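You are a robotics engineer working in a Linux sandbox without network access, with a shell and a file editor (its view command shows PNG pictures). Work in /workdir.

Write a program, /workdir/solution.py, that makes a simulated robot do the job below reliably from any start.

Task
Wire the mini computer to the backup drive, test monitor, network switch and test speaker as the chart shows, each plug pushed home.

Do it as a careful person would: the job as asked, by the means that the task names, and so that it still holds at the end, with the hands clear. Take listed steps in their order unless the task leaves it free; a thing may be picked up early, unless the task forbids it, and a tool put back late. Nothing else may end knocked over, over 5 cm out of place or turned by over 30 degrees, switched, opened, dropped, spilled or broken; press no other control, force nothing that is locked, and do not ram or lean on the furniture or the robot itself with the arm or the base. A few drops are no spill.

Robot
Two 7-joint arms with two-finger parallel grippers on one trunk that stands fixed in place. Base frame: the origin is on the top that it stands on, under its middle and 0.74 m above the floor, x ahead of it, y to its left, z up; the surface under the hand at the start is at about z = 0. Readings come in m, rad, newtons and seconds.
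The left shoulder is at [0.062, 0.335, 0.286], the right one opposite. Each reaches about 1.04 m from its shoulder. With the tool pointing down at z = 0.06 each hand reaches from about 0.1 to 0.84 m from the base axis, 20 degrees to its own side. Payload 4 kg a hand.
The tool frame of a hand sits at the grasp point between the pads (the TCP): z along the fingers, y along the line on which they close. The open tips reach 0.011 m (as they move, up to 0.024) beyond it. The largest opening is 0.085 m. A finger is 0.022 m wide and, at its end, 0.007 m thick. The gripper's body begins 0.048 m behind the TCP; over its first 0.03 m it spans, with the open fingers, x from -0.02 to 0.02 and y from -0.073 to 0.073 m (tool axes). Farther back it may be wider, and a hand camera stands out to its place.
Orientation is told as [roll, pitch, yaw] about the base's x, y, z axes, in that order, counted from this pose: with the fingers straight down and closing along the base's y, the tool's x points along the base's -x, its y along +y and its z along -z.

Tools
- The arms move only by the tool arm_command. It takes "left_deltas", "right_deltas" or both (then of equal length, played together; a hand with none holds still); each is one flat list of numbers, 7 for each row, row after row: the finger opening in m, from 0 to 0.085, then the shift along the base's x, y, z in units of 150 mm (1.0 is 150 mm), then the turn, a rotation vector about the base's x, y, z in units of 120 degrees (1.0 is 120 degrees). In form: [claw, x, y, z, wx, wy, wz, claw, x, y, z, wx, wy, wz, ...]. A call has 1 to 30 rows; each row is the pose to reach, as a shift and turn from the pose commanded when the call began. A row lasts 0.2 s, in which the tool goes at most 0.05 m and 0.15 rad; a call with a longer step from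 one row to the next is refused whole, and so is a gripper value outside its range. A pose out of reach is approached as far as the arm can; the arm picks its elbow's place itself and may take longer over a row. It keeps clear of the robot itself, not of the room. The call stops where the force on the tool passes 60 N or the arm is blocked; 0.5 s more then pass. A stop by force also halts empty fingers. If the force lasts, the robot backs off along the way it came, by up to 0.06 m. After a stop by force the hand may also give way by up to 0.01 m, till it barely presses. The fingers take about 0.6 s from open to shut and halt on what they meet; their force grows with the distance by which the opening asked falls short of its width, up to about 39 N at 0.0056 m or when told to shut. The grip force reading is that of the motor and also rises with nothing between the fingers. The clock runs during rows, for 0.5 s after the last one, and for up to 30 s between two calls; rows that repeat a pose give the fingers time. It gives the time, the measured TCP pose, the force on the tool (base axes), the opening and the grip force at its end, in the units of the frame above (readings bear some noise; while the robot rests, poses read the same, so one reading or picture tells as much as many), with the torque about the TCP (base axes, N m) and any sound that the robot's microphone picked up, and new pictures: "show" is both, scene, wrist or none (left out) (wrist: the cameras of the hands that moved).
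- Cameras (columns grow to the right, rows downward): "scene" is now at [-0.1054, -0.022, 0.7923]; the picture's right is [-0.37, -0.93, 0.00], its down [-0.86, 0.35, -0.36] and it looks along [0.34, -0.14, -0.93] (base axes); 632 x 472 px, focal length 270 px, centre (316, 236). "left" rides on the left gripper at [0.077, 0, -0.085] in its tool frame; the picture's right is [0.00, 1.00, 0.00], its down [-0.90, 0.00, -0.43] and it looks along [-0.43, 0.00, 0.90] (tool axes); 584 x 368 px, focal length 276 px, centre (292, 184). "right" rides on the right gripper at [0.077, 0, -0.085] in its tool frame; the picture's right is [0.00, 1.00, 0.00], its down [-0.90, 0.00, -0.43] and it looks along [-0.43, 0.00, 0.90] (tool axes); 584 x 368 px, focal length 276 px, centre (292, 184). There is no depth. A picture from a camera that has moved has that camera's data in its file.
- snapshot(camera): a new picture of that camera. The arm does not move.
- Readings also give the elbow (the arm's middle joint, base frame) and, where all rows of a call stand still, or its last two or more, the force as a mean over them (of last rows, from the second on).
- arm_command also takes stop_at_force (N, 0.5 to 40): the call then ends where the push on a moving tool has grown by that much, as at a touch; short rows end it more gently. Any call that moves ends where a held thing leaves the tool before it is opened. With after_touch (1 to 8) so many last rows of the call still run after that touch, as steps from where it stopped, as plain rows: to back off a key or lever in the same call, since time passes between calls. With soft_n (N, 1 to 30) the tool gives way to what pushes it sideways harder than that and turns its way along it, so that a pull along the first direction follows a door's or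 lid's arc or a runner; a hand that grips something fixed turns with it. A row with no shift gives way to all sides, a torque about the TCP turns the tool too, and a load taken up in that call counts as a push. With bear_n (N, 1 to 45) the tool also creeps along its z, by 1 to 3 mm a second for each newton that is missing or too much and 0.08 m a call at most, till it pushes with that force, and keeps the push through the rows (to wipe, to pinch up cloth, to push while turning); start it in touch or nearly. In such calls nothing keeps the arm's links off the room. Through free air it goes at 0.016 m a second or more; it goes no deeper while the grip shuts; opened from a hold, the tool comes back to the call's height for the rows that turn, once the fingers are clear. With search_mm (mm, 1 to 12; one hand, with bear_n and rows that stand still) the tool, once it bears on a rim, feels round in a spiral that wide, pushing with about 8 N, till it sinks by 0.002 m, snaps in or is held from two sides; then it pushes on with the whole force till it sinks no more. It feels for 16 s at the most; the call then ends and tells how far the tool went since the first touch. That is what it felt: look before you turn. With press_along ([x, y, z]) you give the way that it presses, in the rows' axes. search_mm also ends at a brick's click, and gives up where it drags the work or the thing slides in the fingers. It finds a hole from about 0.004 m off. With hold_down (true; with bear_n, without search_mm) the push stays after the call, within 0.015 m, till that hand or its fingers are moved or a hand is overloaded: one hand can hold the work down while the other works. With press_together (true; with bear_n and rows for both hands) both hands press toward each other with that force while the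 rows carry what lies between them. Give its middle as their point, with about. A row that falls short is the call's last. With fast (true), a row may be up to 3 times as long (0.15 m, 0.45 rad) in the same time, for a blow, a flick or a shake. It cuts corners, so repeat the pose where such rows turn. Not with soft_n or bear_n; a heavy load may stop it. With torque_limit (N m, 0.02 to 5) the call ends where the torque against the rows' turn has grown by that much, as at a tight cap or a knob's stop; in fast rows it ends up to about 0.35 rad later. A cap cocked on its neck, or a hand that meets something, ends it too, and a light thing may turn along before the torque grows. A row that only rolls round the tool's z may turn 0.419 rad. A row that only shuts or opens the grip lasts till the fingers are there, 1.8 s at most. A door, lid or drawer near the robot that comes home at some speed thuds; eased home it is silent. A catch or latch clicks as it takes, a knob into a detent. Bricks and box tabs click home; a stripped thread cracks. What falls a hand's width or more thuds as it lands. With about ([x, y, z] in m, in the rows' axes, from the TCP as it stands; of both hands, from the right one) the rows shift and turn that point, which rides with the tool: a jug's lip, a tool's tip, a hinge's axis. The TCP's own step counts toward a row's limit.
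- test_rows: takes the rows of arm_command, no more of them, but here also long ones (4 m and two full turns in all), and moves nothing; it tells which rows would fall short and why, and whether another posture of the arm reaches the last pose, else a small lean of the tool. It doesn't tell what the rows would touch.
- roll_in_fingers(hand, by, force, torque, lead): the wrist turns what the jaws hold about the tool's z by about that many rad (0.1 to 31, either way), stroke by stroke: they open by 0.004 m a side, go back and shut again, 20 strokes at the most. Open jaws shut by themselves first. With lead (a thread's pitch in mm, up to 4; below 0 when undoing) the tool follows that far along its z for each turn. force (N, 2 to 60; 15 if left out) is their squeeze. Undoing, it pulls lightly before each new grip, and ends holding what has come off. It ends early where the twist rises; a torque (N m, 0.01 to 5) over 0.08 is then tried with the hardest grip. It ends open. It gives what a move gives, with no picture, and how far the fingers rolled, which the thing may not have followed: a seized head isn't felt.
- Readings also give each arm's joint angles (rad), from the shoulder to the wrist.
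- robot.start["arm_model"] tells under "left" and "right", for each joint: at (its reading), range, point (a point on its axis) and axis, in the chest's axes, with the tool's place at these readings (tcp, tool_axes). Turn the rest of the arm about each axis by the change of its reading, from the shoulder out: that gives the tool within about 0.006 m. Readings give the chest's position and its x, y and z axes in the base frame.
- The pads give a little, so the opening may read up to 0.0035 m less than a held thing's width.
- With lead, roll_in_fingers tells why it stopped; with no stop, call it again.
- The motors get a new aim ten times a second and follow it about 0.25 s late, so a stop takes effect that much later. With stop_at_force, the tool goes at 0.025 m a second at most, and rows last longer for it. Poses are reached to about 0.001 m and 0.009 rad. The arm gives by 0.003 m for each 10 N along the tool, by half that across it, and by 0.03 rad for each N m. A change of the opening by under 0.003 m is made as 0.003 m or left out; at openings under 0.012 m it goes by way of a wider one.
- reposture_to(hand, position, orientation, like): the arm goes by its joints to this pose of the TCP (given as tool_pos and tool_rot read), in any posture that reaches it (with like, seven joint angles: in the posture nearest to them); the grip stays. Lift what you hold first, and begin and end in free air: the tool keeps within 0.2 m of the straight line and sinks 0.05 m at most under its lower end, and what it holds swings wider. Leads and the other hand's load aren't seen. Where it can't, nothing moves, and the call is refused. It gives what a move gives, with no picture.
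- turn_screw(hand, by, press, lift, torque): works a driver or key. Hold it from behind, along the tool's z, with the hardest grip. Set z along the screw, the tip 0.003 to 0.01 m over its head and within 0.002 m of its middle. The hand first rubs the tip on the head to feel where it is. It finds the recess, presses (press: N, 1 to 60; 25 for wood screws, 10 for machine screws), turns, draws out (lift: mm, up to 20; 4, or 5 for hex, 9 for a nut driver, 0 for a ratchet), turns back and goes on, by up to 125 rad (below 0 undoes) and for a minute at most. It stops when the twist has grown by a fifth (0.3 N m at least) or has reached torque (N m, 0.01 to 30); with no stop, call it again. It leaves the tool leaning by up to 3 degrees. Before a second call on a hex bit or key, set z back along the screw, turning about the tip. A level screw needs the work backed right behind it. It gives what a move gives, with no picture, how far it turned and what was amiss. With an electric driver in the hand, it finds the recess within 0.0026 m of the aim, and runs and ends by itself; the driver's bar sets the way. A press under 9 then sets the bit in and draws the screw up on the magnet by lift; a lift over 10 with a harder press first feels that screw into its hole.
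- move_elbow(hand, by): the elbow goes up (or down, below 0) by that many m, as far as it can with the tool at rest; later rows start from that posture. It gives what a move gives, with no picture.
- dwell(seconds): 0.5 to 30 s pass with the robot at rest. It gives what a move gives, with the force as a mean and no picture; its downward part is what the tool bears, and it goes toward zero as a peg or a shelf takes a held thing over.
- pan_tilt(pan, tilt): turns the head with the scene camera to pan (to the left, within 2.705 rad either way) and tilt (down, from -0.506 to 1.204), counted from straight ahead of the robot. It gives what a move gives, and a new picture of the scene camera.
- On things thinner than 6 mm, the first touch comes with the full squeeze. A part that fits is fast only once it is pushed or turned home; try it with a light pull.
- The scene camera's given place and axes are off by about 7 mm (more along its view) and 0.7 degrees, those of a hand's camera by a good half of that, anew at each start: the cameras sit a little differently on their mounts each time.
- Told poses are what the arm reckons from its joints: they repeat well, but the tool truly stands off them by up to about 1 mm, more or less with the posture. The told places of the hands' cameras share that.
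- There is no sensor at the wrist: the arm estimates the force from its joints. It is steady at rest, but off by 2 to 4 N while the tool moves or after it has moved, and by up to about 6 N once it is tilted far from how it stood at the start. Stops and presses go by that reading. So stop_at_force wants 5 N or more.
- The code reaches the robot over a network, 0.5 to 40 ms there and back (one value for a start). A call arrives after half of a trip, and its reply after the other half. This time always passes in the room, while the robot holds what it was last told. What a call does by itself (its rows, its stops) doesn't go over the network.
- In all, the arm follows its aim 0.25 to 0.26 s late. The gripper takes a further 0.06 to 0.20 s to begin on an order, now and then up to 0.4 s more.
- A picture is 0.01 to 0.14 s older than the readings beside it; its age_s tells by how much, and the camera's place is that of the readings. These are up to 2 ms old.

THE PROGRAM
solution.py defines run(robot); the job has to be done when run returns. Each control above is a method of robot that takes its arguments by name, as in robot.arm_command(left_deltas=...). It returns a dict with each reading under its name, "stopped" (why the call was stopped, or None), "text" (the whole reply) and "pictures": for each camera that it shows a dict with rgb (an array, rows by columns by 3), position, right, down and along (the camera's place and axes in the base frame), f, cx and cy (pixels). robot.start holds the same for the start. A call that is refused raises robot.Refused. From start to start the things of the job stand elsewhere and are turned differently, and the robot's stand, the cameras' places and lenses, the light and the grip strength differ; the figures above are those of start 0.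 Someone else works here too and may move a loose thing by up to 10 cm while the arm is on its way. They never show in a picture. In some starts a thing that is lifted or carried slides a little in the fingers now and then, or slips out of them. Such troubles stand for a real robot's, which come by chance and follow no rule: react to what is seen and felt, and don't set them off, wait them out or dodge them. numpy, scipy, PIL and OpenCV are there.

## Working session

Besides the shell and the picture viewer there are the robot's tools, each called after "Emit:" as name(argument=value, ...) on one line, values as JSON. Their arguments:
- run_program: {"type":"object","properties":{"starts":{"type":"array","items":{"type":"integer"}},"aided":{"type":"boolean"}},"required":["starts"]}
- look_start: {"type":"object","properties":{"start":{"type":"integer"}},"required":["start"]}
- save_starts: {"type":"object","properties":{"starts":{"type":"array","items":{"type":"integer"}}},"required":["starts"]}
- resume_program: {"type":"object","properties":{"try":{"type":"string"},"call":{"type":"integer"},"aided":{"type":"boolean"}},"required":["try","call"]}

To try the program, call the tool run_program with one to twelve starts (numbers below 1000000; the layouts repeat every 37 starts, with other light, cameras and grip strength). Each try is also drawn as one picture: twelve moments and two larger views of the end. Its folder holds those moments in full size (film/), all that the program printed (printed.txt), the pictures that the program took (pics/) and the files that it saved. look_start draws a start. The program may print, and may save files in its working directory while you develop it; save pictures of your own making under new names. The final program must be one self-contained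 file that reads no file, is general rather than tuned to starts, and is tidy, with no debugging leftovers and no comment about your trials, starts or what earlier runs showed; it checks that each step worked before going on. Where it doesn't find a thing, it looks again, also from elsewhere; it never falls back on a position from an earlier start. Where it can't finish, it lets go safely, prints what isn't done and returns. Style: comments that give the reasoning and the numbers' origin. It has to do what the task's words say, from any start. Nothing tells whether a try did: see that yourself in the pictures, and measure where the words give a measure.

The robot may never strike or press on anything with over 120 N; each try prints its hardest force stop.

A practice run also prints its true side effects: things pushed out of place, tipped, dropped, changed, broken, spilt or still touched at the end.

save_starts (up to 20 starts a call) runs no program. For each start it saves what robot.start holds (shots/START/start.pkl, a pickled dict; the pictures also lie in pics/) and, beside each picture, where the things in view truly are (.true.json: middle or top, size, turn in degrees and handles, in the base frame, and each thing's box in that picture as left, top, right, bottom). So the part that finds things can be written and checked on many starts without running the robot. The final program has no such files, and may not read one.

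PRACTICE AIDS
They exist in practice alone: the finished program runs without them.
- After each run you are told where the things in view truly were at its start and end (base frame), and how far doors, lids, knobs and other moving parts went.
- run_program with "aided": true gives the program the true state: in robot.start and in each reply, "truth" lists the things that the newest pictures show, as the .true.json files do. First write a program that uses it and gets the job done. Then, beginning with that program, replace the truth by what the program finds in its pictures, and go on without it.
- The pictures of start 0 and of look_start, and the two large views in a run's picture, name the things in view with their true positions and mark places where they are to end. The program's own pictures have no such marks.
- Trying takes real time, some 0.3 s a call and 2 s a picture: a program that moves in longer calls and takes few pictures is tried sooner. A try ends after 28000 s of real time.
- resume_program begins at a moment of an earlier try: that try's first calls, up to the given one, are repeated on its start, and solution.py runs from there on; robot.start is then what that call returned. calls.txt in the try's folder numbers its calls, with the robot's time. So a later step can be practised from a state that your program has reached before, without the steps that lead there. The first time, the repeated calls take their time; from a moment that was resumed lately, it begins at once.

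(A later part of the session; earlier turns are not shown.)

```bash
cd /workdir && cat src/10_geometry.py src/20_arm.py src/30_facts.py
```

```text
import collections
import copy
import functools
import itertools

import cv2
import numpy as np
from scipy import ndimage, optimize, spatial
from scipy.spatial.transform import Rotation

inv = np.linalg.inv


class Setback(Exception):
    """A step did not work; the caller looks again and tries anew."""


# ---------------------------------------------------------------- geometry
# Lengths are in m, angles in degrees, poses are 4 x 4 matrices. A plug's frame
# sits in the middle of its body's front, x along the tip and z up. A socket's
# frame is that of a plug pushed home in it. A device's frame lies on the table
# under the middle of its front, x into the device.

def pose(x=0.0, y=0.0, z=0.0, yaw=0.0, lean=0.0, roll=0.0):
    """Positive lean lifts the x axis, so that a hanging hand points ahead."""
    result = np.eye(4)
    result[:3, :3] = Rotation.from_euler("ZXY", [yaw, roll, -lean], degrees=True).as_matrix()
    result[:3, 3] = x, y, z
    return result


DOWN = np.diag([-1.0, 1.0, -1.0, 1.0])  # the tool's axes with the fingers straight down


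def place(frame, points):
    return np.asarray(points) @ frame[:3, :3].T + frame[:3, 3]


def heading(frame):
    return np.degrees(np.arctan2(frame[1, 0], frame[0, 0]))


def distance(a, b):
    return np.linalg.norm(a[:3, 3] - b[:3, 3])


def turn_between(a, b):
    return Rotation.from_matrix(b[:3, :3] @ a[:3, :3].T).as_rotvec()


def at_height(frame, z):
    result = frame.copy()
    result[2, 3] = z
    return result


def through(stops, step, turn_step=0.13):
    """Poses on straight lines through the stops, at most step (m) and turn_step (rad) apart."""
    way = stops[:1]
    for a, b in zip(stops, stops[1:]):
        turn = turn_between(a, b)
        count = int(max(distance(a, b) / step, np.linalg.norm(turn) / turn_step)) + 1
        shares = np.arange(1, count + 1)[:, None] / count
        poses = np.tile(np.eye(4), (count, 1, 1))
        poses[:, :3, :3] = Rotation.from_rotvec(shares * turn).as_matrix() @ a[:3, :3]
        poses[:, :3, 3] = a[:3, 3] + shares * (b[:3, 3] - a[:3, 3])
        way += list(poses)
    return way


def box(xs, ys, zs):
    return np.array(list(itertools.product(xs, ys, zs)))


def minimize(cost, steps, tolerance):
    """The values near zero at which cost is least, and that cost; steps are the first ones tried."""
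    simplex = np.r_[np.zeros((1, len(steps))), np.diag(steps)]
    fit = optimize.minimize(cost, simplex[0], method="Nelder-Mead",
                            options={"initial_simplex": simplex, "xatol": tolerance, "fatol": 1e-3})
    return fit.x, fit.fun


# -------------------------------------------------------------------- arms
# Link lengths, shoulder and joint ranges as robot.start["arm_model"] gives them.
UPPER_ARM, FOREARM, WRIST_TO_TCP = 0.421, 0.3143, 0.3095
SHOULDER = np.array([0.06, 0.33, 0.286])
JOINT_RANGE = np.array([3.05, 2.2, 3.05, np.inf, 3.05, 2.04, 3.05])
WRIST_REACH = 0.248, 0.725     # from the shoulder: elbow folded, elbow straight
SWIVELS = np.radians(np.arange(-70, 71, 5))
MIRROR = {"left": 1, "right": -1}
OPEN = 0.085
FINGERTIP = 0.024              # how far the nearly shut fingers reach beyond the TCP


def arm_points(side, tool):
    """The shoulder, the elbow at each swivel round the line from there to the wrist, and the wrist."""
    shoulder = SHOULDER * [1, MIRROR[side], 1]
    wrist = tool[:3, 3] - WRIST_TO_TCP * tool[:3, 2]
    reach = np.linalg.norm(wrist - shoulder)
    axis = (wrist - shoulder) / reach
    sideways = np.array([-axis[1], axis[0], 0]) / np.hypot(*axis[:2])
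    outward = np.outer(np.cos(SWIVELS), np.cross(axis, sideways)) + np.outer(np.sin(SWIVELS), sideways)
    along = min((UPPER_ARM ** 2 - FOREARM ** 2 + reach ** 2) / (2 * reach), UPPER_ARM)
    return shoulder, shoulder + along * axis + np.sqrt(UPPER_ARM ** 2 - along ** 2) * outward, wrist


def postures(side, tool):
    """Joint angles that reach a tool pose, and a cost for each set of them.

    There are four sets for each swivel: shoulder and wrist each bent this way or that.
    """
    mirror = MIRROR[side]
    shoulder, elbow, wrist = arm_points(side, tool)
    reach = np.linalg.norm(wrist - shoulder)
    spare = min(reach - WRIST_REACH[0], WRIST_REACH[1] - reach)
    if spare < 0:
        return np.zeros((1, 7)), np.array([np.inf])
    upper, fore = (elbow - shoulder) / UPPER_ARM, (wrist - elbow) / FOREARM
    hinge = np.cross(upper, fore)
    hinge /= np.linalg.norm(hinge, axis=1)[:, None]

    def link(direction):
        return Rotation.from_matrix(np.stack([np.cross(hinge, direction), hinge, direction], axis=2))

    def both_ways(angles):
        return angles, angles * [1, -1, 1] - np.pi * np.sign(angles) * [1, 0, 1]

    flange = Rotation.from_matrix(tool[:3, :3] * [-1, -1, 1])
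    shoulders = both_ways(link(upper).as_euler("ZYZ"))
    wrists = both_ways((link(fore).inv() * flange).as_euler("ZYZ"))
    bend = np.arccos((upper * fore).sum(1))
    joints = np.vstack([np.c_[s, bend, w] for s in shoulders for w in wrists])
    joints *= [-mirror, 1, mirror, 1, mirror, 1, mirror]
    margin = (JOINT_RANGE - np.abs(joints)).min(1)
    # Best is an upright elbow, an untwisted arm, and room to every limit.
    cost = np.tile(4 * SWIVELS ** 2, 4) + 0.05 * (joints[:, 2] ** 2 + joints[:, 4] ** 2)
    cost += 20 * np.clip(0.45 - margin, 0, None) ** 2 + 2 * np.exp(-spare / 0.012)
    # A wall may stand close by on the left: the elbow keeps to its shoulder's line or the hand's.
    by_wall = np.tile(elbow[:, 1] > max(SHOULDER[1] + 0.03, tool[1, 3] + 0.05), 4)
    cost[(margin < 0.1) | by_wall] = np.inf
    return joints, cost


def route(hand, stops):
    """The cost of going straight from stop to stop, and the posture to begin in.

    The last joint cannot turn through the back of its range, so the first
    posture decides whether the rest of the way can be gone.
    """
    way = through(stops, 0.05, 0.25)
    later, total = postures(hand.side, way[-1])
    for tool in way[-2::-1]:
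        joints, cost = postures(hand.side, tool)
        jump = np.abs(joints[:, None] - later[None]).max(2)
        later, total = joints, cost + (total + np.where(jump < 0.8, 2 * jump ** 2, np.inf)).min(1)
        if total.min() == np.inf:
            break
    total = total / len(way) + 0.03 * np.abs(later - hand.joints).max(1)
    total[later[:, 5] < 0] = np.inf     # bending the wrist the other way would swing the hand too wide
    return total.min(), later[total.argmin()]


def hull(opening):
    """Points on the outside of a hand, in its tool frame."""
    half = opening / 2
    sections = [  # from z, to z, least x, most x, half width
        (FINGERTIP, -0.01, -0.011, 0.011, half + 0.009),
        (-0.01, -0.02, -0.0135, 0.0135, half + 0.02),
        (-0.02, -0.078, -0.02, 0.02, 0.06 + half / 3),
        (-0.081, -0.3, -0.056, 0.056, 0.056),       # the base and the wrist, as felt against an edge
        (-0.07, -0.11, 0.05, 0.1, 0.045)]           # the camera
    return np.array([point for z0, z1, x0, x1, y in sections for point in itertools.product(
        (x0, x1), np.linspace(-y, y, 5), np.linspace(z0, z1, int((z0 - z1) / 0.012) + 2))])


class Hand:
    """One arm, with its readings and the pose that it was last told."""

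    def __init__(self, robot, side):
        self.robot, self.side = robot, side
        self.mount = None    # the camera in the tool frame, once it has been measured
        self._read(robot.start)
        self.told, self.told_opening = self.at, OPEN

    def _read(self, reply):
        self.reply = reply
        self.at = np.eye(4)
        self.at[:3, :3] = Rotation.from_euler("xyz", reply[self.side + "_tool_rot"]).as_matrix() @ DOWN[:3, :3]
        self.at[:3, 3] = reply[self.side + "_tool_pos"]
        self.force = np.array(reply[self.side + "_ft_force"])
        self.opening = reply[self.side + "_opening"]
        self.joints = np.array(reply[self.side + "_joint angles"])

    def _rows(self, way):
        return {self.side + "_deltas": [float(value) for tool in way for value in (
            self.told_opening, *(tool[:3, 3] - self.told[:3, 3]) / 0.15,
            *turn_between(self.told, tool) / np.radians(120))]}

    def move(self, *stops, opening=None, step=0.04, rest=0, look=False, **guard):
        """Goes straight through the stops and rests for some rows; tells whether it arrived."""
        if opening is not None:
            self.told_opening = opening
        stops = [self.told, *stops]
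        way = through(stops, step)[1:] + stops[-1:] * rest
        for first in range(0, len(way), 30):
            part = way[first:first + 30]
            show = {"show": "wrist"} if look and first + 30 >= len(way) else {}
            self._read(self.robot.arm_command(**self._rows(part), **show, **guard))
            if self.reply["stopped"] or "out of reach" in self.reply["text"]:
                self.told = self.at    # the robot, too, goes on from where it got
                return False
            self.told = part[-1]
        return True

    def go(self, *stops, **options):
        if not self.move(*stops, **options):
            raise Setback(f"the {self.side} arm was stopped on its way")

    def reposture(self, tool, joints):
        angles = Rotation.from_matrix((tool @ DOWN)[:3, :3]).as_euler("xyz")
        try:
            self._read(self.robot.reposture_to(hand=self.side, position=tool[:3, 3].tolist(),
                                               orientation=angles.tolist(), like=joints.tolist()))
        except self.robot.Refused as refusal:
            raise Setback(f"the {self.side} arm cannot change its posture") from refusal
        self.told = self.at if self.reply["stopped"] else tool


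# ------------------------------------------------------ the things of the job
# Sizes as measured in close pictures of the hand cameras.
Lead = collections.namedtuple("Lead", "width height tip tip_width tip_height")
LEADS = {"white": Lead(0.017, 0.011, 0.009, 0.012, 0.0045),
         "red": Lead(0.021, 0.012, 0.009, 0.014, 0.0045),
         "yellow": Lead(0.014, 0.013, 0.013, 0.0117, 0.008),
         "green": Lead(0.011, 0.011, 0.014, 0.0035, 0.0035)}
BODY = 0.030            # length of every plug's body
SOCKET_HEIGHT, LABEL_HEIGHT, NAME_HEIGHT = 0.036, 0.052, 0.011

# A socket: its lead, its place to the left of the front's middle, its label's type size.
Socket = collections.namedtuple("Socket", "lead left type_size")
# A device: the name on its front with its type size, +1 for light print and -1 for dark,
# its sockets by label, and its solid parts as (front, back, width, top).
Device = collections.namedtuple("Device", "name type_size ink sockets boxes")
DEVICES = {
    "computer": Device("MINI COMPUTER", 0.0107, -1, {
        "USB 1": Socket("white", 0.094, 0.0091), "USB 2": Socket("white", 0.062, 0.0091),
        "VIDEO": Socket("red", 0.022, 0.0086), "OUT": Socket("green", -0.018, 0.0108),
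        "MIC": Socket("green", -0.050, 0.0108), "LAN": Socket("yellow", -0.088, 0.0108)},
        [(0, 0.12, 0.232, 0.064)]),
    "drive": Device("BACKUP DRIVE", 0.0077, 1, {"USB": Socket("white", 0, 0.0108)},
                    [(0, 0.12, 0.072, 0.11)]),
    "monitor": Device("TEST MONITOR", 0.0108, 1, {"VIDEO": Socket("red", 0, 0.0086)},
                      [(0, 0.12, 0.164, 0.062), (0.07, 0.12, 0.2, 0.202)]),
    "switch": Device("NETWORK SWITCH", 0.0093, 1, {
        str(n + 1): Socket("yellow", 0.048 - 0.032 * n, 0.0108) for n in range(4)},
        [(0, 0.12, 0.132, 0.062)]),
    "speaker": Device("TEST SPEAKER", 0.0102, 1, {"IN": Socket("green", 0, 0.0108)},
                      [(0, 0.12, 0.092, 0.15)])}


class End(collections.namedtuple("End", "device label")):
    """A socket that is to take one end of a lead."""

    @property
    def colour(self):
        return DEVICES[self.device].sockets[self.label].lead
```

```bash
cd /workdir && cat src/40_camera.py src/45_print.py src/50_plugs.py
```

```text
# ----------------------------------------------------------------- pictures
CAMERA_PLACE = np.array([0.077, 0.0, -0.085])   # in the tool frame
CAMERA_AXIS = np.array([-0.43, 0.0, 0.903])


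def blur(image, sigma):
    return cv2.GaussianBlur(image, (0, 0), sigma)


def nudge(values):
    """The small motion given by three shifts and a rotation vector."""
    result = np.eye(4)
    result[:3, :3] = Rotation.from_rotvec(values[3:]).as_matrix()
    result[:3, 3] = values[:3]
    return result


class View:
    """The picture that a hand has just taken, and where its camera was."""

    def __init__(self, hand):
        picture = hand.reply["pictures"][hand.side]
        self.tool = hand.at
        if hand.mount is None:
            self.camera = np.eye(4)
            self.camera[:3] = np.c_[picture["right"], picture["down"], picture["along"], picture["position"]]
        else:
            self.camera = self.tool @ hand.mount
        # A pixel's middle lies half a pixel beyond its index.
        self.lens = np.array([[picture["f"], 0, picture["cx"] - 0.5],
                              [0, picture["f"], picture["cy"] - 0.5], [0, 0, 1]])
        self.rgb = np.asarray(picture["rgb"], np.float32)
        self.grey = self.rgb.mean(2)
        self.free = np.ones_like(self.grey)     # 0 where the hand hides the scene
        half = hand.opening / 2
        tip = FINGERTIP - 0.013 * (hand.opening / OPEN) ** 2.7    # the fingers shorten as they open
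        pad = [(0.011, half, tip), (0.011, half + 0.008, tip), (0.011, half, tip - 0.04),
               (0.011, half + 0.013, tip - 0.02), (0.011, half + 0.013, tip - 0.04)]
        inner_link = [(0.0195, half + y, tip - 0.041) for y in (0.002, 0.013)] + [
            (0.0195, y, -0.078) for y in (0.006, 0.022)]
        outer_link = [(0.0135, half + 0.002, tip - 0.036), (0.007, half + 0.036, tip - 0.047),
                      (0.007, 0.067 + half / 6, -0.075), (0.007, 0.02, -0.078)]
        for part, side in itertools.product((pad, inner_link, outer_link), (1, -1)):
            self.hide(place(self.tool, np.r_[part, np.multiply(part, [-1, 1, 1])] * [1, side, 1]))

    def hide(self, corners):
        """Marks what lies behind the convex solid with these corners, with a pixel to spare."""
        outline = cv2.convexHull(np.round(self.pixels(corners)).astype(np.int32))
        cv2.fillConvexPoly(self.free, outline, 0)
        cv2.polylines(self.free, [outline], True, 0, 2)

    def pixels(self, points):
        seen = place(inv(self.camera), points) @ self.lens.T
        return seen[..., :2] / np.maximum(seen[..., 2:], 0.005)

    def flatten(self, image, frame, corner, right, down, shape):
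        """A plane seen square on: its first pixel and its pixel steps are given in a frame."""
        plane = (inv(self.camera) @ frame)[:3] @ np.c_[[*right, 0], [*down, 0], [*corner, 1]]
        return cv2.warpPerspective(image, self.lens @ plane, (shape[1], shape[0]),
                                   flags=cv2.INTER_LINEAR | cv2.WARP_INVERSE_MAP)


def sample(image, pixels):
    flat = pixels.astype(np.float32).reshape(-1, pixels.shape[-2], 2)
    return cv2.remap(image, flat, None, cv2.INTER_LINEAR).reshape(pixels.shape[:-1] + image.shape[2:])


def pad_edges():
    """Points on edges of the wide open pads, the edges' directions, and the way to the background."""
    edges = [((-0.0104, 0.0426, -0.022), (-0.0104, 0.0426, 0.005), (-1, -1, 0), 16),
             ((-0.005, 0.0426, 0.011), (0.005, 0.0426, 0.011), (0, -1, 0), 12),
             ((0.0097, 0.0438, 0.0097), (0.0097, 0.049, 0.0097), (0, 0, 1), 6)]
    rows = [np.array([point, np.subtract(b, a), out]) * [1, side, 1]
            for side in (1, -1) for a, b, out, count in edges for point in np.linspace(a, b, count)]
    return np.transpose(rows, (1, 0, 2))


def fit_mount(views):
    """The camera's pose in the tool frame, from the black pads against the table, or None.

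    The told place is off by up to 9 mm, more than a socket forgives. Fitted to the
    pads, the camera is right just where the plugs are held. In the mean of
    several views the pads stay sharp and what lies behind them fades.
    """
    points, along, out = pad_edges()
    told, lens = inv(views[0].tool) @ views[0].camera, views[0].lens
    shade = np.mean([view.grey for view in views], axis=0)

    def pixels(error, spots=points):
        seen = place(inv(told @ nudge(error)), spots) @ lens.T
        return seen[:, :2] / seen[:, 2:]

    error = np.zeros(6)
    normal = (pixels(error, points + 0.01 * along) - pixels(error))[:, ::-1] * [1, -1]
    normal *= np.sign(((pixels(error, points + 0.001 * out) - pixels(error)) * normal).sum(1))[:, None]
    normal /= np.linalg.norm(normal, axis=1)[:, None]

    def rise(image, at, span):
        return sample(image, at + span * normal) - sample(image, at - span * normal)

    # First a search over the whole range of the mount, then a fit to the edges themselves.
    shifts = np.array(list(itertools.product(np.arange(-0.014, 0.0141, 0.001), repeat=3)))
    seen = (place(inv(told), points) - shifts[:, None]) @ lens.T
    error[:3] = shifts[rise(np.log(shade + 10), seen[..., :2] / seen[..., 2:], 2.0).sum(1).argmax()]
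    for reach in (4, 3, 3):
        steps = np.arange(-reach, reach, 0.1)[:, None]
        slope = rise(shade, pixels(error) + steps[..., None] * normal, 0.7)
        weight = np.clip(slope - 0.6 * slope.max(0), 0, None) + 1e-9
        edge = pixels(error) + normal * ((weight * steps).sum(0) / weight.sum(0))[:, None]
        # Edges scatter by 0.2 pixel; the mount's turn is known to about 0.005 rad.
        fit = optimize.least_squares(
            lambda e: np.r_[((pixels(e) - edge) * normal).sum(1) / 0.2, e[3:] / 0.005],
            error, x_scale=0.001, loss="cauchy")
        error = fit.x
    return told @ nudge(error) if np.mean(np.abs(fit.fun) < 2) > 0.85 else None


# ------------------------------------------------------------ reading print
# Widths of bold sans-serif letters, in type sizes; digits are 0.556 wide.
LETTER_WIDTHS = {letter: width for letters, width in [
    ("ABCDHKNRU", 0.722), ("EPSV", 0.667), ("FLT", 0.611), ("GO", 0.778), ("I ", 0.278),
    ("M", 0.833), ("W", 0.944), (":", 0.333)] for letter in letters}


@functools.lru_cache(None)
def letter_image(letter):
    """A letter drawn at a type size of 100 pixels: capitals are 69 high, with strokes of 14."""
    cell = np.zeros((100, round(100 * LETTER_WIDTHS.get(letter, 0.556))), np.uint8)
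    if letter == ":":
        cell[34:48, 10:24] = cell[70:84, 10:24] = 1
    elif letter == "I":
        cell[15:84, 7:21] = 1
    elif letter == "1":
        cell[15:84, 24:38] = cell[73:84, 7:52] = 1
        cv2.line(cell, (29, 21), (10, 33), 1, 10)
    elif letter != " ":
        thin = cv2.putText(np.zeros((200, 200), np.uint8), letter, (20, 160), cv2.FONT_HERSHEY_SIMPLEX, 5, 255, 3)
        x, y, width, height = cv2.boundingRect(thin)
        gap = 7 if letter in "ATVW" else 11
        strokes = cv2.resize(thin[y:y + height, x:x + width], (cell.shape[1] - 2 * gap, 58),
                             interpolation=cv2.INTER_AREA)
        cell[21:79, gap:-gap] = strokes > 60
        cell = cv2.dilate(cell, cv2.getStructuringElement(cv2.MORPH_ELLIPSE, (13, 11)))
    return cell.astype(np.float32)


def text_image(text):
    return np.hstack([letter_image(letter) for letter in text])


def stamp(canvas, image, column, row, scale):
    """Adds an image to the canvas, shrunk by scale and centred on a place between pixels."""
    middle = (np.array(image.shape[::-1]) - 1) / 2 + 100
    soft = blur(np.pad(image, 100), 0.45 / scale)
    canvas += cv2.warpAffine(soft, np.c_[np.eye(2) * scale, [column, row] - scale * middle], canvas.shape[::-1])


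def detail(image, weight, sigma):
    """What stands out from its surroundings, going only by the weighted pixels."""
    return (image - blur(image * weight, sigma) / (blur(weight, sigma) + 1e-3)) * weight


# -------------------------------------------------------------- the devices
FRONT_TOP, FRONT_BOTTOM = 0.058, 0.004      # the strip of a front that bears print and sockets


@functools.lru_cache(None)
def front_image(name, grain):
    """The print and the sockets on a device's front, with pixels of that size."""
    device = DEVICES[name]
    columns = int((device.boxes[0][2] - 0.004) / grain / 2) * 2 + 1
    canvas = np.zeros((round((FRONT_TOP - FRONT_BOTTOM) / grain) + 1, columns), np.float32)

    def draw(image, left, height, pixel):
        stamp(canvas, image, columns // 2 - left / grain, (FRONT_TOP - height) / grain, pixel / grain)

    draw(device.ink * text_image(device.name), 0, NAME_HEIGHT, device.type_size / 100)
    y, x = np.abs(np.mgrid[-100:101, -100:101]) * 0.0001
    for label, socket in device.sockets.items():
        draw(device.ink * text_image(label), socket.left, LABEL_HEIGHT, socket.type_size / 100)
        # The hole is 0.3 mm wider all round than its plug, in a grey rim of 1.1 mm.
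        lead = LEADS[socket.lead]
        outside = (np.hypot(x, y) - lead.tip_width / 2 if socket.lead == "green"
                   else np.maximum(x - lead.tip_width / 2, y - lead.tip_height / 2))
        hole, rim = (-1.0, -0.1) if device.ink < 0 else (-0.2, 0.4)
        draw(np.select([outside < 0.0003, outside < 0.0014], [hole, rim]).astype(np.float32),
             socket.left, SOCKET_HEIGHT, 0.0001)
    return blur(canvas, 0.0005 / grain)


def front_match(view, name, frame):
    """How like the device's front the picture is if it stands there (1 at best), and the share in sight."""
    grain = 0.0005
    model = front_image(name, grain)
    plane = frame, (0, grain * (model.shape[1] // 2), FRONT_TOP), (0, -grain, 0), (0, 0, -grain), model.shape
    free = view.flatten(view.free, *plane)
    seen = view.flatten(view.grey, *plane)
    seen, expected = detail(seen, free, 5), detail(model, free, 5)
    # Levelling the contrast keeps a cable or a glint from outweighing the print.
    seen /= np.sqrt(blur(seen ** 2, 8) + 0.5 * (seen ** 2).sum() / (free.sum() + 1) + 1)
    expected /= np.sqrt(blur(expected ** 2, 8) + 0.01)
    match = (seen * expected).sum() / np.sqrt((seen ** 2).sum() * (expected ** 2).sum() + 1)
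    return match, (free * np.abs(model)).sum() / np.abs(model).sum()


def fit_front(view, name, frame, left=0.0, trust=0.0):
    """Refines a device's pose on the table; gives the pose, the match and the share in sight.

    It is turned about a point left of its middle; trust is what a degree of turn costs.
    """
    def moved(values):
        return frame @ pose(values[0] / 1000, left + values[1] / 1000, yaw=values[2]) @ pose(y=-left)

    values, _ = minimize(lambda v: trust * v[2] ** 2 - front_match(view, name, moved(v))[0], [1, 0.7, 1], 0.03)
    return moved(values), *front_match(view, name, moved(values))


def search_front(view, name, around, depth, width, turn, **prior):
    """Looks for a device within +- depth, width and turn of a pose; gives what fit_front gives."""
    grain = 0.001
    model = front_image(name, grain)
    model = model - blur(model, 2.5)
    model /= np.sqrt(blur(model ** 2, 4) + 0.01)
    seen = detail(view.grey, view.free, 2.5)
    seen /= np.sqrt(blur(seen ** 2, 4) + 30)
    slide = int(width / grain)
    shape = model.shape[0], model.shape[1] + 2 * slide
    found = []
    for yaw, ahead in itertools.product(np.linspace(-turn, turn, int(turn / 1.5) + 1),
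                                        np.arange(-depth, depth + 1e-6, 0.002)):
        frame = around @ pose(ahead, yaw=yaw)
        strip = view.flatten(seen, frame, (0, grain * (shape[1] // 2), FRONT_TOP), (0, -grain, 0),
                             (0, 0, -grain), shape)
        scores = cv2.matchTemplate(strip, model, cv2.TM_CCORR)[0]
        found.append((scores.max(), frame @ pose(y=grain * (slide - scores.argmax()))))
    found.sort(key=lambda item: -item[0])
    distinct = []
    for _, frame in found:
        if len(distinct) < 3 and all(distance(frame, other) > 0.006 for other in distinct):
            distinct.append(frame)
    return max((fit_front(view, name, frame, **prior) for frame in distinct), key=lambda fit: fit[1] * fit[2] ** 0.5)


# ---------------------------------------------------------------- the plugs
def body_corners(colour):
    lead = LEADS[colour]
    return box((-BODY, 0), (-lead.width / 2, lead.width / 2), (-lead.height / 2, lead.height / 2))


def colour_maps(view):
    """For each lead, how much each pixel has its colour, from 0 to 1."""
    soft = blur(view.rgb, 0.6)
    # Nearly all that is in sight is grey, which tells the camera's colour cast.
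    cast = np.median((soft / (soft.mean(2, keepdims=True) + 1))[view.grey > np.median(view.grey)], axis=0)
    red, green, blue = np.moveaxis(soft / cast, 2, 0)
    brightest = np.maximum.reduce([red, green, blue]) + 8
    # White shows only against the table next to it, which lies in the same shadow.
    table = cv2.medianBlur(np.where(view.free > 0, view.grey, np.median(view.grey)).astype(np.uint8), 91)
    strengths = {"red": ((red - green - np.abs(green - blue)) / brightest, 0.4),
                 "yellow": ((np.minimum(red, green) - blue) / brightest, 0.35),
                 "green": ((green - np.maximum(red, blue)) / brightest, 0.3),
                 "white": (np.minimum.reduce([red, green, blue]) / (table + 5.0) - 1, 0.25)}
    # Scaled to the strongest pixel near by, but to no less than a weak plug, an edge lies at 0.5.
    return {colour: (view.free * np.clip(strength / np.maximum(
        0.9 * cv2.dilate(strength, np.ones((9, 9))), weak), 0, 1)).astype(np.float32)
        for colour, (strength, weak) in strengths.items()}


def root_corners():
    """The cone, 8 mm thick at the body and 5 mm at its end, in which the cable leaves a plug."""
    turns = np.linspace(0, 2 * np.pi, 8, endpoint=False)
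    return np.array([(x, radius * np.cos(turn), radius * np.sin(turn))
                     for x, radius in ((-BODY, 0.004), (-BODY - 0.012, 0.0025)) for turn in turns])


def beyond_outline(corners, pixels):
    """How far pixels lie outside the convex outline round these corners; below 0 inside it."""
    outline = cv2.convexHull(corners.astype(np.float32))[:, 0]
    sides = np.roll(outline, -1, axis=0) - outline
    normals = sides[:, ::-1] * [1, -1] / np.linalg.norm(sides, axis=1)[:, None]
    return (pixels @ normals.T - (outline * normals).sum(1)).max(-1)


def plug_match(view, share, colour, frame):
    """How well a patch of colour fills a plug's outline there and stops at it: 1 at best."""
    corners = body_corners(colour)
    if colour == "white":      # only its top is lighter than the table
        corners = corners[corners[:, 2] > 0]
    body, root = view.pixels(place(frame, corners)), view.pixels(place(frame, root_corners()))
    low, high = np.r_[body, root].min(0).astype(int) - 6, np.r_[body, root].max(0).astype(int) + 7
    grid = np.dstack(np.meshgrid(np.arange(low[0], high[0]), np.arange(low[1], high[1])))
    outside = np.minimum(beyond_outline(body, grid), beyond_outline(root, grid))
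    inner = np.clip(0.5 - outside / 1.5, 0, 1)
    around = np.clip(5 - outside, 0, 1) - inner
    # Where the rim is out of sight, the patch may well go on.
    seen = sample(share, grid)
    spilt = seen + 1 - sample(view.free, grid)
    return (seen * inner).sum() / inner.sum() - (spilt * around).sum() / around.sum()


def fit_lying(view, share, colour, frame):
    """Refines the pose of a plug that lies on the table; gives the pose and the match."""
    def moved(values):
        return frame @ pose(values[0] / 1000 - BODY / 2, values[1] / 1000, yaw=values[2]) @ pose(BODY / 2)

    values, cost = minimize(lambda v: -plug_match(view, share, colour, moved(v)), [1.5, 1.5, 5], 0.1)
    return moved(values), -cost


@functools.lru_cache(None)
def body_from_above(colour, yaw):
    """Weights on a 1 mm grid: for a plug's body, against what is round it."""
    rows, columns = np.mgrid[-24:25, -24:25] * 0.001
    along, across, _ = np.moveaxis(place(pose(yaw=-yaw), np.dstack([columns, rows, 0 * rows])), 2, 0)
    outside = np.maximum(np.abs(along) - BODY / 2, np.abs(across) - LEADS[colour].width / 2)
    body, around = outside < 0, (outside > 0.001) & (outside < 0.006)
    return (body / body.sum() - around / around.sum()).astype(np.float32)


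def table_map(view, image, middle, z, reach):
    """A square of the level plane at height z on a 1 mm grid; columns go along x, rows along y."""
    return view.flatten(image, middle, (-reach / 1000, -reach / 1000, z - middle[2, 3]),
                        (0.001, 0, 0), (0, 0.001, 0), (2 * reach + 1, 2 * reach + 1))


def cable_behind(view, share, frame):
    """How much of the first 25 mm behind a plug has its colour: that tells its rear from its tip."""
    spots = box(-BODY - np.linspace(0.004, 0.025, 8), np.linspace(-0.005, 0.005, 11), [0]).reshape(8, 11, 3)
    return sample(share, view.pixels(place(frame, spots))).max(1).mean()


def find_plugs(view, share, colour, around, reach):
    """The plugs of a colour that lie within reach (mm) of a place, as (pose, match), best first."""
    z = LEADS[colour].height / 2
    middle = pose(*around[:2, 3], z)
    flat = table_map(view, share, middle, 2 * z if colour == "white" else z, reach + 36)
    thick = blur(flat, 4)[36:-36, 36:-36]      # bodies stay strong in it, cables fade
    found = []
    while thick.max() > 0.55 and len(found) < 12:
        row, column = np.unravel_index(thick.argmax(), thick.shape)
        cv2.circle(thick, (int(column), int(row)), 16, 0, -1)
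        patch = flat[row:row + 73, column:column + 73]
        yaws = range(-90, 90, 10)
        scores = np.array([cv2.matchTemplate(patch, body_from_above(colour, yaw), cv2.TM_CCORR) for yaw in yaws])
        turn, dy, dx = np.unravel_index(scores.argmax(), scores.shape)
        guess = middle @ pose((column + dx - 12 - reach) / 1000, (row + dy - 12 - reach) / 1000,
                              yaw=yaws[turn]) @ pose(BODY / 2)
        ends = [fit_lying(view, share, colour, end) for end in (guess, guess @ pose(-BODY, yaw=180))]
        found.append(max(ends, key=lambda fit: fit[1] + 0.2 * cable_behind(view, share, fit[0])))
    plugs = []
    for frame, match in sorted(found, key=lambda item: -item[1]):
        centre = frame @ pose(-BODY / 2)
        if all(distance(centre, other @ pose(-BODY / 2)) > 0.012 for other, _ in plugs):
            plugs.append((frame, match))
    return plugs


def fit_held(view, colour, held):
    """How far a plug between the fingers lies ahead of its supposed pose, its tilt, and the match.

    Three edges show: the body's upper front and lower rear edges as changes of
    colour, the latter only beside the cable, and the upper rear edge as a glint.
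    """
    lead = LEADS[colour]
    slope = np.gradient(np.log(blur(view.rgb, 0.7) + 10), axis=0)
    change, glint = np.linalg.norm(slope, axis=2), -np.gradient(slope.mean(2), axis=0)
    shifts, tilts = np.meshgrid(np.arange(-0.008, 0.008, 0.0002), np.radians(np.arange(-10, 10, 0.25)))

    def along_edge(image, end, side, across):
        x = shifts - BODY / 2 + (end * BODY * np.cos(tilts) - side * lead.height * np.sin(tilts)) / 2
        z = (end * BODY * np.sin(tilts) + side * lead.height * np.cos(tilts)) / 2
        points = np.stack(np.broadcast_arrays(x[..., None], np.multiply(across, lead.width), z[..., None]), -1)
        return np.clip(sample(image, view.pixels(place(view.tool @ held, points))).mean(-1), 0, None)

    middle = np.linspace(-0.3, 0.3, 7)
    # The edges are rounded, which puts the glint a little further in.
    match = np.cbrt(along_edge(change, 1, 1, middle) * along_edge(glint, -0.965, 1, middle)
                    * along_edge(change, -1, -1, [-0.42, -0.38, -0.34, 0.34, 0.38, 0.42]))
    best = np.argmax(match * np.exp(-(tilts / 0.3) ** 2))
    return shifts.flat[best], np.degrees(tilts.flat[best]), match.flat[best]
```

```bash
cd /workdir && cat src/60_bench.py src/70_grip.py src/80_find.py
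```

```text
# ----------------------------------------------------- moving about the bench
SAFE_HEIGHT = 0.27   # the monitor is 0.2 high, and a change of posture may sink by 0.05
TOUCH = 14           # N: low moves stop at this, well above the 6 N by which the reading may err
PARKED = {"left": pose(0.42, 0.28, 0.38, yaw=35) @ DOWN, "right": pose(0.12, -0.85, 0.42, yaw=-45) @ DOWN}


@functools.lru_cache(None)
def robot_around(side):
    """Points along the middle of what a working hand must keep off: the bases, the head's post, the parked arm."""
    other = "right" if side == "left" else "left"
    shoulder, elbows, wrist = arm_points(other, PARKED[other])
    lines = [((x, y, 0), (x, y, top)) for x, y, top in ((0.06, 0.33, 0.29), (0.06, -0.33, 0.29), (-0.02, 0, 0.8))]
    lines += itertools.pairwise([shoulder, elbows[len(elbows) // 2], wrist, PARKED[other][:3, 3]])
    return spatial.KDTree(np.concatenate([np.linspace(a, b, 30) for a, b in lines]))


def way_down(hand, tool):
    """From safe height, nearer to the arm's own side where it reaches well, down to a pose."""
    top = at_height(tool, max(SAFE_HEIGHT, tool[2, 3]))
    top[:2, 3] += 0.3 * ([0.32, 0.15 * MIRROR[hand.side]] - top[:2, 3])
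    return [top, at_height(tool, max(0.16, tool[2, 3])), tool]


def cheapest(options, cost):
    """The (cost, option) with the least sum of its own penalty and cost(option); infinite if none will do."""
    best = np.inf, None
    for penalty, option in sorted(options, key=lambda item: item[0]):
        if penalty >= best[0]:
            break
        total = penalty + cost(option)
        if total < best[0]:
            best = total, option
    return best


class Bench:
    """The two hands, of which one works while the other stands aside, and the devices found."""

    def __init__(self, robot):
        self.robot = robot
        self.hands = [Hand(robot, side) for side in MIRROR]
        self.devices = {}       # their poses by name
        self.seated = []        # the ends whose plugs are in their sockets
        self.parked = set()

    def socket(self, end):
        return self.devices[end.device] @ pose(0, DEVICES[end.device].sockets[end.label].left, SOCKET_HEIGHT)

    def solids(self):
        """What stands in a hand's way, as a frame on the table with front, back, width and top."""
        for name, frame in self.devices.items():
            for solid in DEVICES[name].boxes:
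                yield frame, *solid
        for end in self.seated:
            if end.device in self.devices:
                yield at_height(self.socket(end), 0), -BODY - 0.012, 0, LEADS[end.colour].width, SOCKET_HEIGHT + 0.007

    def in_solid(self, points, margin):
        for frame, front, back, width, top in self.solids():
            x, y, z = place(inv(frame), points).T
            if np.any((x > front - margin) & (x < back) & (np.abs(y) < width / 2 + margin) & (z < top + margin)):
                return True
        return False

    def collides(self, hand, stops, opening):
        outside = hull(opening)
        points = np.concatenate([place(tool, outside) for tool in through(stops, 0.03, 0.2)])
        # The robot's parts are about 0.05 m in radius.
        return self.in_solid(points, 0.001) or robot_around(hand.side).query(points, distance_upper_bound=0.065)[0].min() < 1

    def cost(self, hand, stops, opening, in_touch=()):
        """How awkward it is to come down to the first stop and go on through the others."""
        stops = way_down(hand, stops[0]) + stops[1:]
        cost = route(hand, stops + list(in_touch))[0]
        if cost == np.inf or self.collides(hand, stops, opening):
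            return np.inf
        return cost + 0.2 * (hand in self.parked)

    def rise(self, hand):
        if hand.told[2, 3] < SAFE_HEIGHT - 0.02:
            hand.move(*way_down(hand, hand.told)[1::-1])

    def park(self, hand):
        if hand not in self.parked:
            self.rise(hand)
            hand.reposture(PARKED[hand.side], route(hand, [PARKED[hand.side]])[1])
            self.parked.add(hand)

    def bring(self, hand, stops, opening):
        """Brings an empty hand to the first stop, in a posture that suits the others too, and looks."""
        for other in self.hands:
            if other is not hand:
                self.park(other)
        self.parked.discard(hand)
        self.rise(hand)
        down = way_down(hand, stops[0])
        hand.reposture(down[0], route(hand, down + stops[1:])[1])
        hand.go(down[1], opening=opening)
        hand.go(down[2], rest=2, look=True, stop_at_force=TOUCH)
        return View(hand)

    def look_at(self, target, lean, depth):
        """A view with the target in its middle, that far from an open hand's camera."""
        middle = pose(*CAMERA_PLACE + depth * CAMERA_AXIS)
        options = [((less / 12) ** 2 + (roll / 20) ** 2,
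                    (hand, [target @ pose(lean=lean - less, roll=roll) @ DOWN @ inv(middle)], OPEN))
                   for hand in self.hands for less in (0, 10, 20, 30) for roll in (0, -15, 15, -30, 30)]
        _, best = cheapest(options, lambda option: self.cost(*option))
        if best is None:
            raise Setback("no hand can look there")
        return self.bring(*best)

    def calibrate(self, hand):
        """Measures the camera's mount, with the hand leant back so that only the table is behind its pads."""
        views = []
        for x, y in itertools.product((0.24, 0.21, 0.27), (0.06, 0.10, 0.14)):
            tool = pose(x, y * MIRROR[hand.side], 0.09, lean=-25) @ DOWN
            if views:
                hand.go(tool, rest=2, look=True)
            views.append(View(hand) if views else self.bring(hand, [tool], OPEN))
            hand.mount = fit_mount(views) if len(views) > 1 else None
            if hand.mount is not None:
                return
        raise Setback(f"the {hand.side} camera does not show the pads clearly")


# ----------------------------------------------------------- ways to hold a plug
CARRY_HEIGHT = 0.075    # of a carried plug: the fingertips pass over plugs that are in their sockets
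HOVER = 0.06            # from this far above its grip a hand sees a plug clear of its fingers
APPROACH = 0.015        # from this far before the socket, it shows between the fingers


def on_socket(frame):
    """Whether a plug's pose is at the height of the sockets rather than on the table."""
    return frame[2, 3] > SOCKET_HEIGHT / 2


class Grip(collections.namedtuple("Grip", "hand colour lean back clearance gap")):
    """The pads' middle is back from the body's front; the fingertips keep a clearance to the table
    and come down a gap away from the body."""

    @property
    def tool(self):
        """The tool's pose in the plug's frame."""
        lean = np.radians(self.lean)
        # The fingertips are 22 mm wide, with corners rounded by 4 mm.
        below_axis = LEADS[self.colour].height / 2 - self.clearance - 0.007 * abs(np.sin(lean))
        return pose(-self.back, lean=self.lean) @ DOWN @ pose(z=below_axis / np.cos(lean) - FINGERTIP)

    @property
    def opening(self):
        return LEADS[self.colour].width + 2 * self.gap

    def crowding(self, plug, covered):
        """How many cables' worth of the covered table points (1 mm apart) lie in the fingers' way."""
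        x, y, _ = place(inv(plug), covered).T
        aside = np.abs(y) - LEADS[self.colour].width / 2
        swept = (np.abs(x + self.back) < 0.013) & (aside > 0.002) & (aside < self.gap + 0.009)
        # High fingertips pass over cables that lie on the table, but not over hanging ones.
        return swept.sum() / 50 * (0.3 if self.clearance > 0.004 else 1)


def grips(hand, colour, for_push):
    """The grips worth trying, each with a penalty for how far it is from the best one."""
    if for_push:    # the pads reach below the plug's axis, and stay behind the body's front
        choices = range(-10, 31, 5), (0.020, 0.025, 0.015), (0.001,)
    else:
        choices = range(-40, 41, 10), (0.015, 0.024, 0.006), (0.001, 0.0052)
    for lean, back, clearance, gap in itertools.product(*choices, (0.007, 0.0035)):
        penalty = ((lean - 7) / 22) ** 2 + 0.3 * (back != choices[1][0]) + 0.5 * (clearance > 0.001)
        yield penalty + 0.3 * (gap < 0.007), Grip(hand, colour, lean, back, clearance, gap)


class Leg(collections.namedtuple("Leg", "grip start target detour")):
    """A plug's way from one pose to another in one grip; the detour keeps it off the devices."""

    @property
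    def way(self):
        """The plug's stops: it leaves backwards, as it may touch a device, and enters a socket straight."""
        out = pose(-LEADS[self.grip.colour].tip - APPROACH)
        first = [self.start, self.start @ out] if on_socket(self.start) else [self.start]
        last = [self.target @ out, self.target] if on_socket(self.target) else [self.target]
        high = [at_height(first[-1] @ pose(-0.012), CARRY_HEIGHT), at_height(last[0], CARRY_HEIGHT)]
        if self.detour:
            high[1:1] = [pose(-self.detour) @ frame for frame in high]
        return first + high + last


def tool_stops(legs):
    """The tool's stops from above the plug to the end of the last leg."""
    stops = [frame @ leg.grip.tool for leg in legs for frame in leg.way]
    return [pose(z=HOVER) @ stops[0], *stops]


# ------------------------------------------------------------ finding things
FOUND_FRONT = 0.45      # a front matches by 0.6 or more, other print by 0.3 at most
FOUND_PLUG = 0.55       # a plug in full sight matches by 0.65 or more, a bend of cable by 0.4
TABLE, TABLE_REACH = pose(0.25, -0.08), 600     # the square (mm) of table that is mapped


class Lookout(Bench):
    """Keeps track of the devices, the loose plugs and the cables."""

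    def __init__(self, robot):
        super().__init__(robot)
        self.ends = []
        self.loose = {colour: [] for colour in LEADS}
        self.cover = {colour: np.zeros((2 * TABLE_REACH + 1,) * 2, bool) for colour in LEADS}   # where leads lie

    def hide_seated(self, view):
        for end in self.seated:
            if end.device in self.devices:
                view.hide(place(self.socket(end), np.r_[body_corners(end.colour), root_corners()]))

    def without_leads(self, view):
        """The view with seated plugs and coloured cables left out, to match a front in."""
        shares = colour_maps(view)
        coloured = np.maximum.reduce([shares["red"], shares["yellow"], shares["green"]]) > 0.4
        view = copy.copy(view)
        view.free = view.free * ~ndimage.binary_dilation(coloured, iterations=2)
        self.hide_seated(view)
        return view

    def hide_devices(self, view):
        """Leaves the devices and their plugs out of a view, to find loose plugs in."""
        for name, frame in self.devices.items():
            for front, back, width, top in DEVICES[name].boxes:
                view.hide(place(frame, box((front - 0.002, back + 0.1), (-width / 2 - 0.004, width / 2 + 0.004),
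                                           (0, top + 0.003))))
        self.hide_seated(view)

    def find_devices(self):
        """Looks along the row until all fronts are found; later rounds look from elsewhere."""
        rounds = [(0.37, 20, 0.26, (0.22, 0.0, -0.2, -0.42)), (0.33, 10, 0.3, (-0.5, -0.3, -0.1, 0.1, 0.3)),
                  (0.42, 25, 0.3, (0.35, 0.15, -0.05, -0.25, -0.45))]
        for x, lean, depth, ys in rounds:
            matches = dict.fromkeys(self.devices, np.inf)
            for y in ys:
                if len(self.devices) == len(DEVICES) and min(matches.values()) > 0.6:
                    return
                view = self.without_leads(self.look_at(pose(x, y, 0.03), lean, depth))
                for name in DEVICES:
                    if matches.get(name, 0) < 0.6:
                        frame, match, share = search_front(view, name, pose(x, y), 0.08, 0.2, 18)
                        if match > FOUND_FRONT and share > 0.5 and match * share > matches.get(name, 0):
                            self.devices[name], matches[name] = frame, match * share
        if len(self.devices) < len(DEVICES):
            raise Setback("not found: " + ", ".join(name for name in DEVICES if name not in self.devices))

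    def survey(self, name):
        """Measures a device's pose from close by; looks for it anew if it is gone from there."""
        for lean in (20, 10, 25):
            self.find_devices()
            view = self.look_at(self.devices[name] @ pose(-0.01, 0, 0.03), lean, 0.22)
            frame, match, share = search_front(self.without_leads(view), name, self.devices[name], 0.015, 0.02, 9)
            if match > FOUND_FRONT and share > 0.25:
                self.devices[name] = frame
                return view
            del self.devices[name]
        raise Setback(f"the {name}'s front cannot be made out")

    def gap(self, view, end):
        """How far a plug stands out of its socket, or infinity if there is none in it."""
        share = colour_maps(view)[end.colour]
        gaps = np.arange(-0.002, LEADS[end.colour].tip + 0.002, 0.00025)
        matches = [plug_match(view, share, end.colour, self.socket(end) @ pose(-gap)) for gap in gaps]
        return gaps[np.argmax(matches)] if max(matches) > 0.3 else np.inf

    def on_table(self, frame):
        """Whether a place lies before the row of devices, rather than on the next table."""
        ys = [device[1, 3] for device in self.devices.values()]
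        return min(ys) - 0.18 < frame[1, 3] < max(ys) + 0.2

    def missing(self, colour):
        return 2 - sum(end.colour == colour for end in self.seated)

    def scan(self, target, lean=-15, least=FOUND_PLUG):
        """Looks down on a place and notes the loose plugs and the cables round it."""
        view = self.look_at(at_height(target, 0), lean, 0.27)
        self.hide_devices(view)
        shares = colour_maps(view)
        sight = table_map(view, view.free, TABLE, 0.004, TABLE_REACH) > 0.9
        for colour, share in shares.items():
            self.cover[colour][sight] = table_map(view, share, TABLE, 0.004, TABLE_REACH)[sight] > 0.6
            found = [frame for frame, match in find_plugs(view, share, colour, target, 170)
                     if match > least and self.on_table(frame)]
            unseen = [frame for frame in self.loose[colour]
                      if all(distance(frame, new) > 0.025 for new in found) and distance(frame, target) > 0.1]
            self.loose[colour] = (found + unseen)[:self.missing(colour)]

    def covered(self, colours):
        """The table points, 1 mm apart, on which these leads lie."""
        rows, columns = np.nonzero(np.any([self.cover[colour] for colour in colours], axis=0))
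        return np.c_[columns - TABLE_REACH, rows - TABLE_REACH, 0 * rows] / 1000 + TABLE[:3, 3]

    def sweep(self, colours):
        """Looks all over the table, from several sides, until the loose plugs of these colours are known."""
        ys = [device[1, 3] for device in self.devices.values()]
        rounds = [(0.29, -15, FOUND_PLUG), (0.33, 10, FOUND_PLUG), (0.18, -25, FOUND_PLUG), (0.28, -5, 0.42)]
        for number, (x, lean, least) in enumerate(rounds):
            for y in np.linspace(min(ys) + 0.03, max(ys) - 0.03, 4 + number % 2)[::1 if number % 2 == 0 else -1]:
                if all(len(self.loose[colour]) == self.missing(colour) for colour in colours):
                    return
                self.scan(pose(x, y), lean, least)
        if any(len(self.loose[colour]) < self.missing(colour) for colour in colours):
            raise Setback("a plug is nowhere to be seen")

    def plug_for(self, end):
        """Of a lead's loose plugs, the left one goes to the left socket."""
        ends = sorted((other for other in self.ends if other.colour == end.colour and other not in self.seated),
                      key=lambda other: self.socket(other)[1, 3])
        return sorted(self.loose[end.colour], key=lambda frame: frame[1, 3])[ends.index(end)]

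    def locate(self, end):
        """The plug for an end, freshly seen from straight above."""
        for _ in range(3):
            self.sweep([end.colour])
            expected = self.plug_for(end)
            self.scan(pose(*(expected @ pose(-BODY / 2))[:2, 3]))
            self.sweep([end.colour])
            if distance(self.plug_for(end), expected) < 0.04:
                break
        return self.plug_for(end)
```

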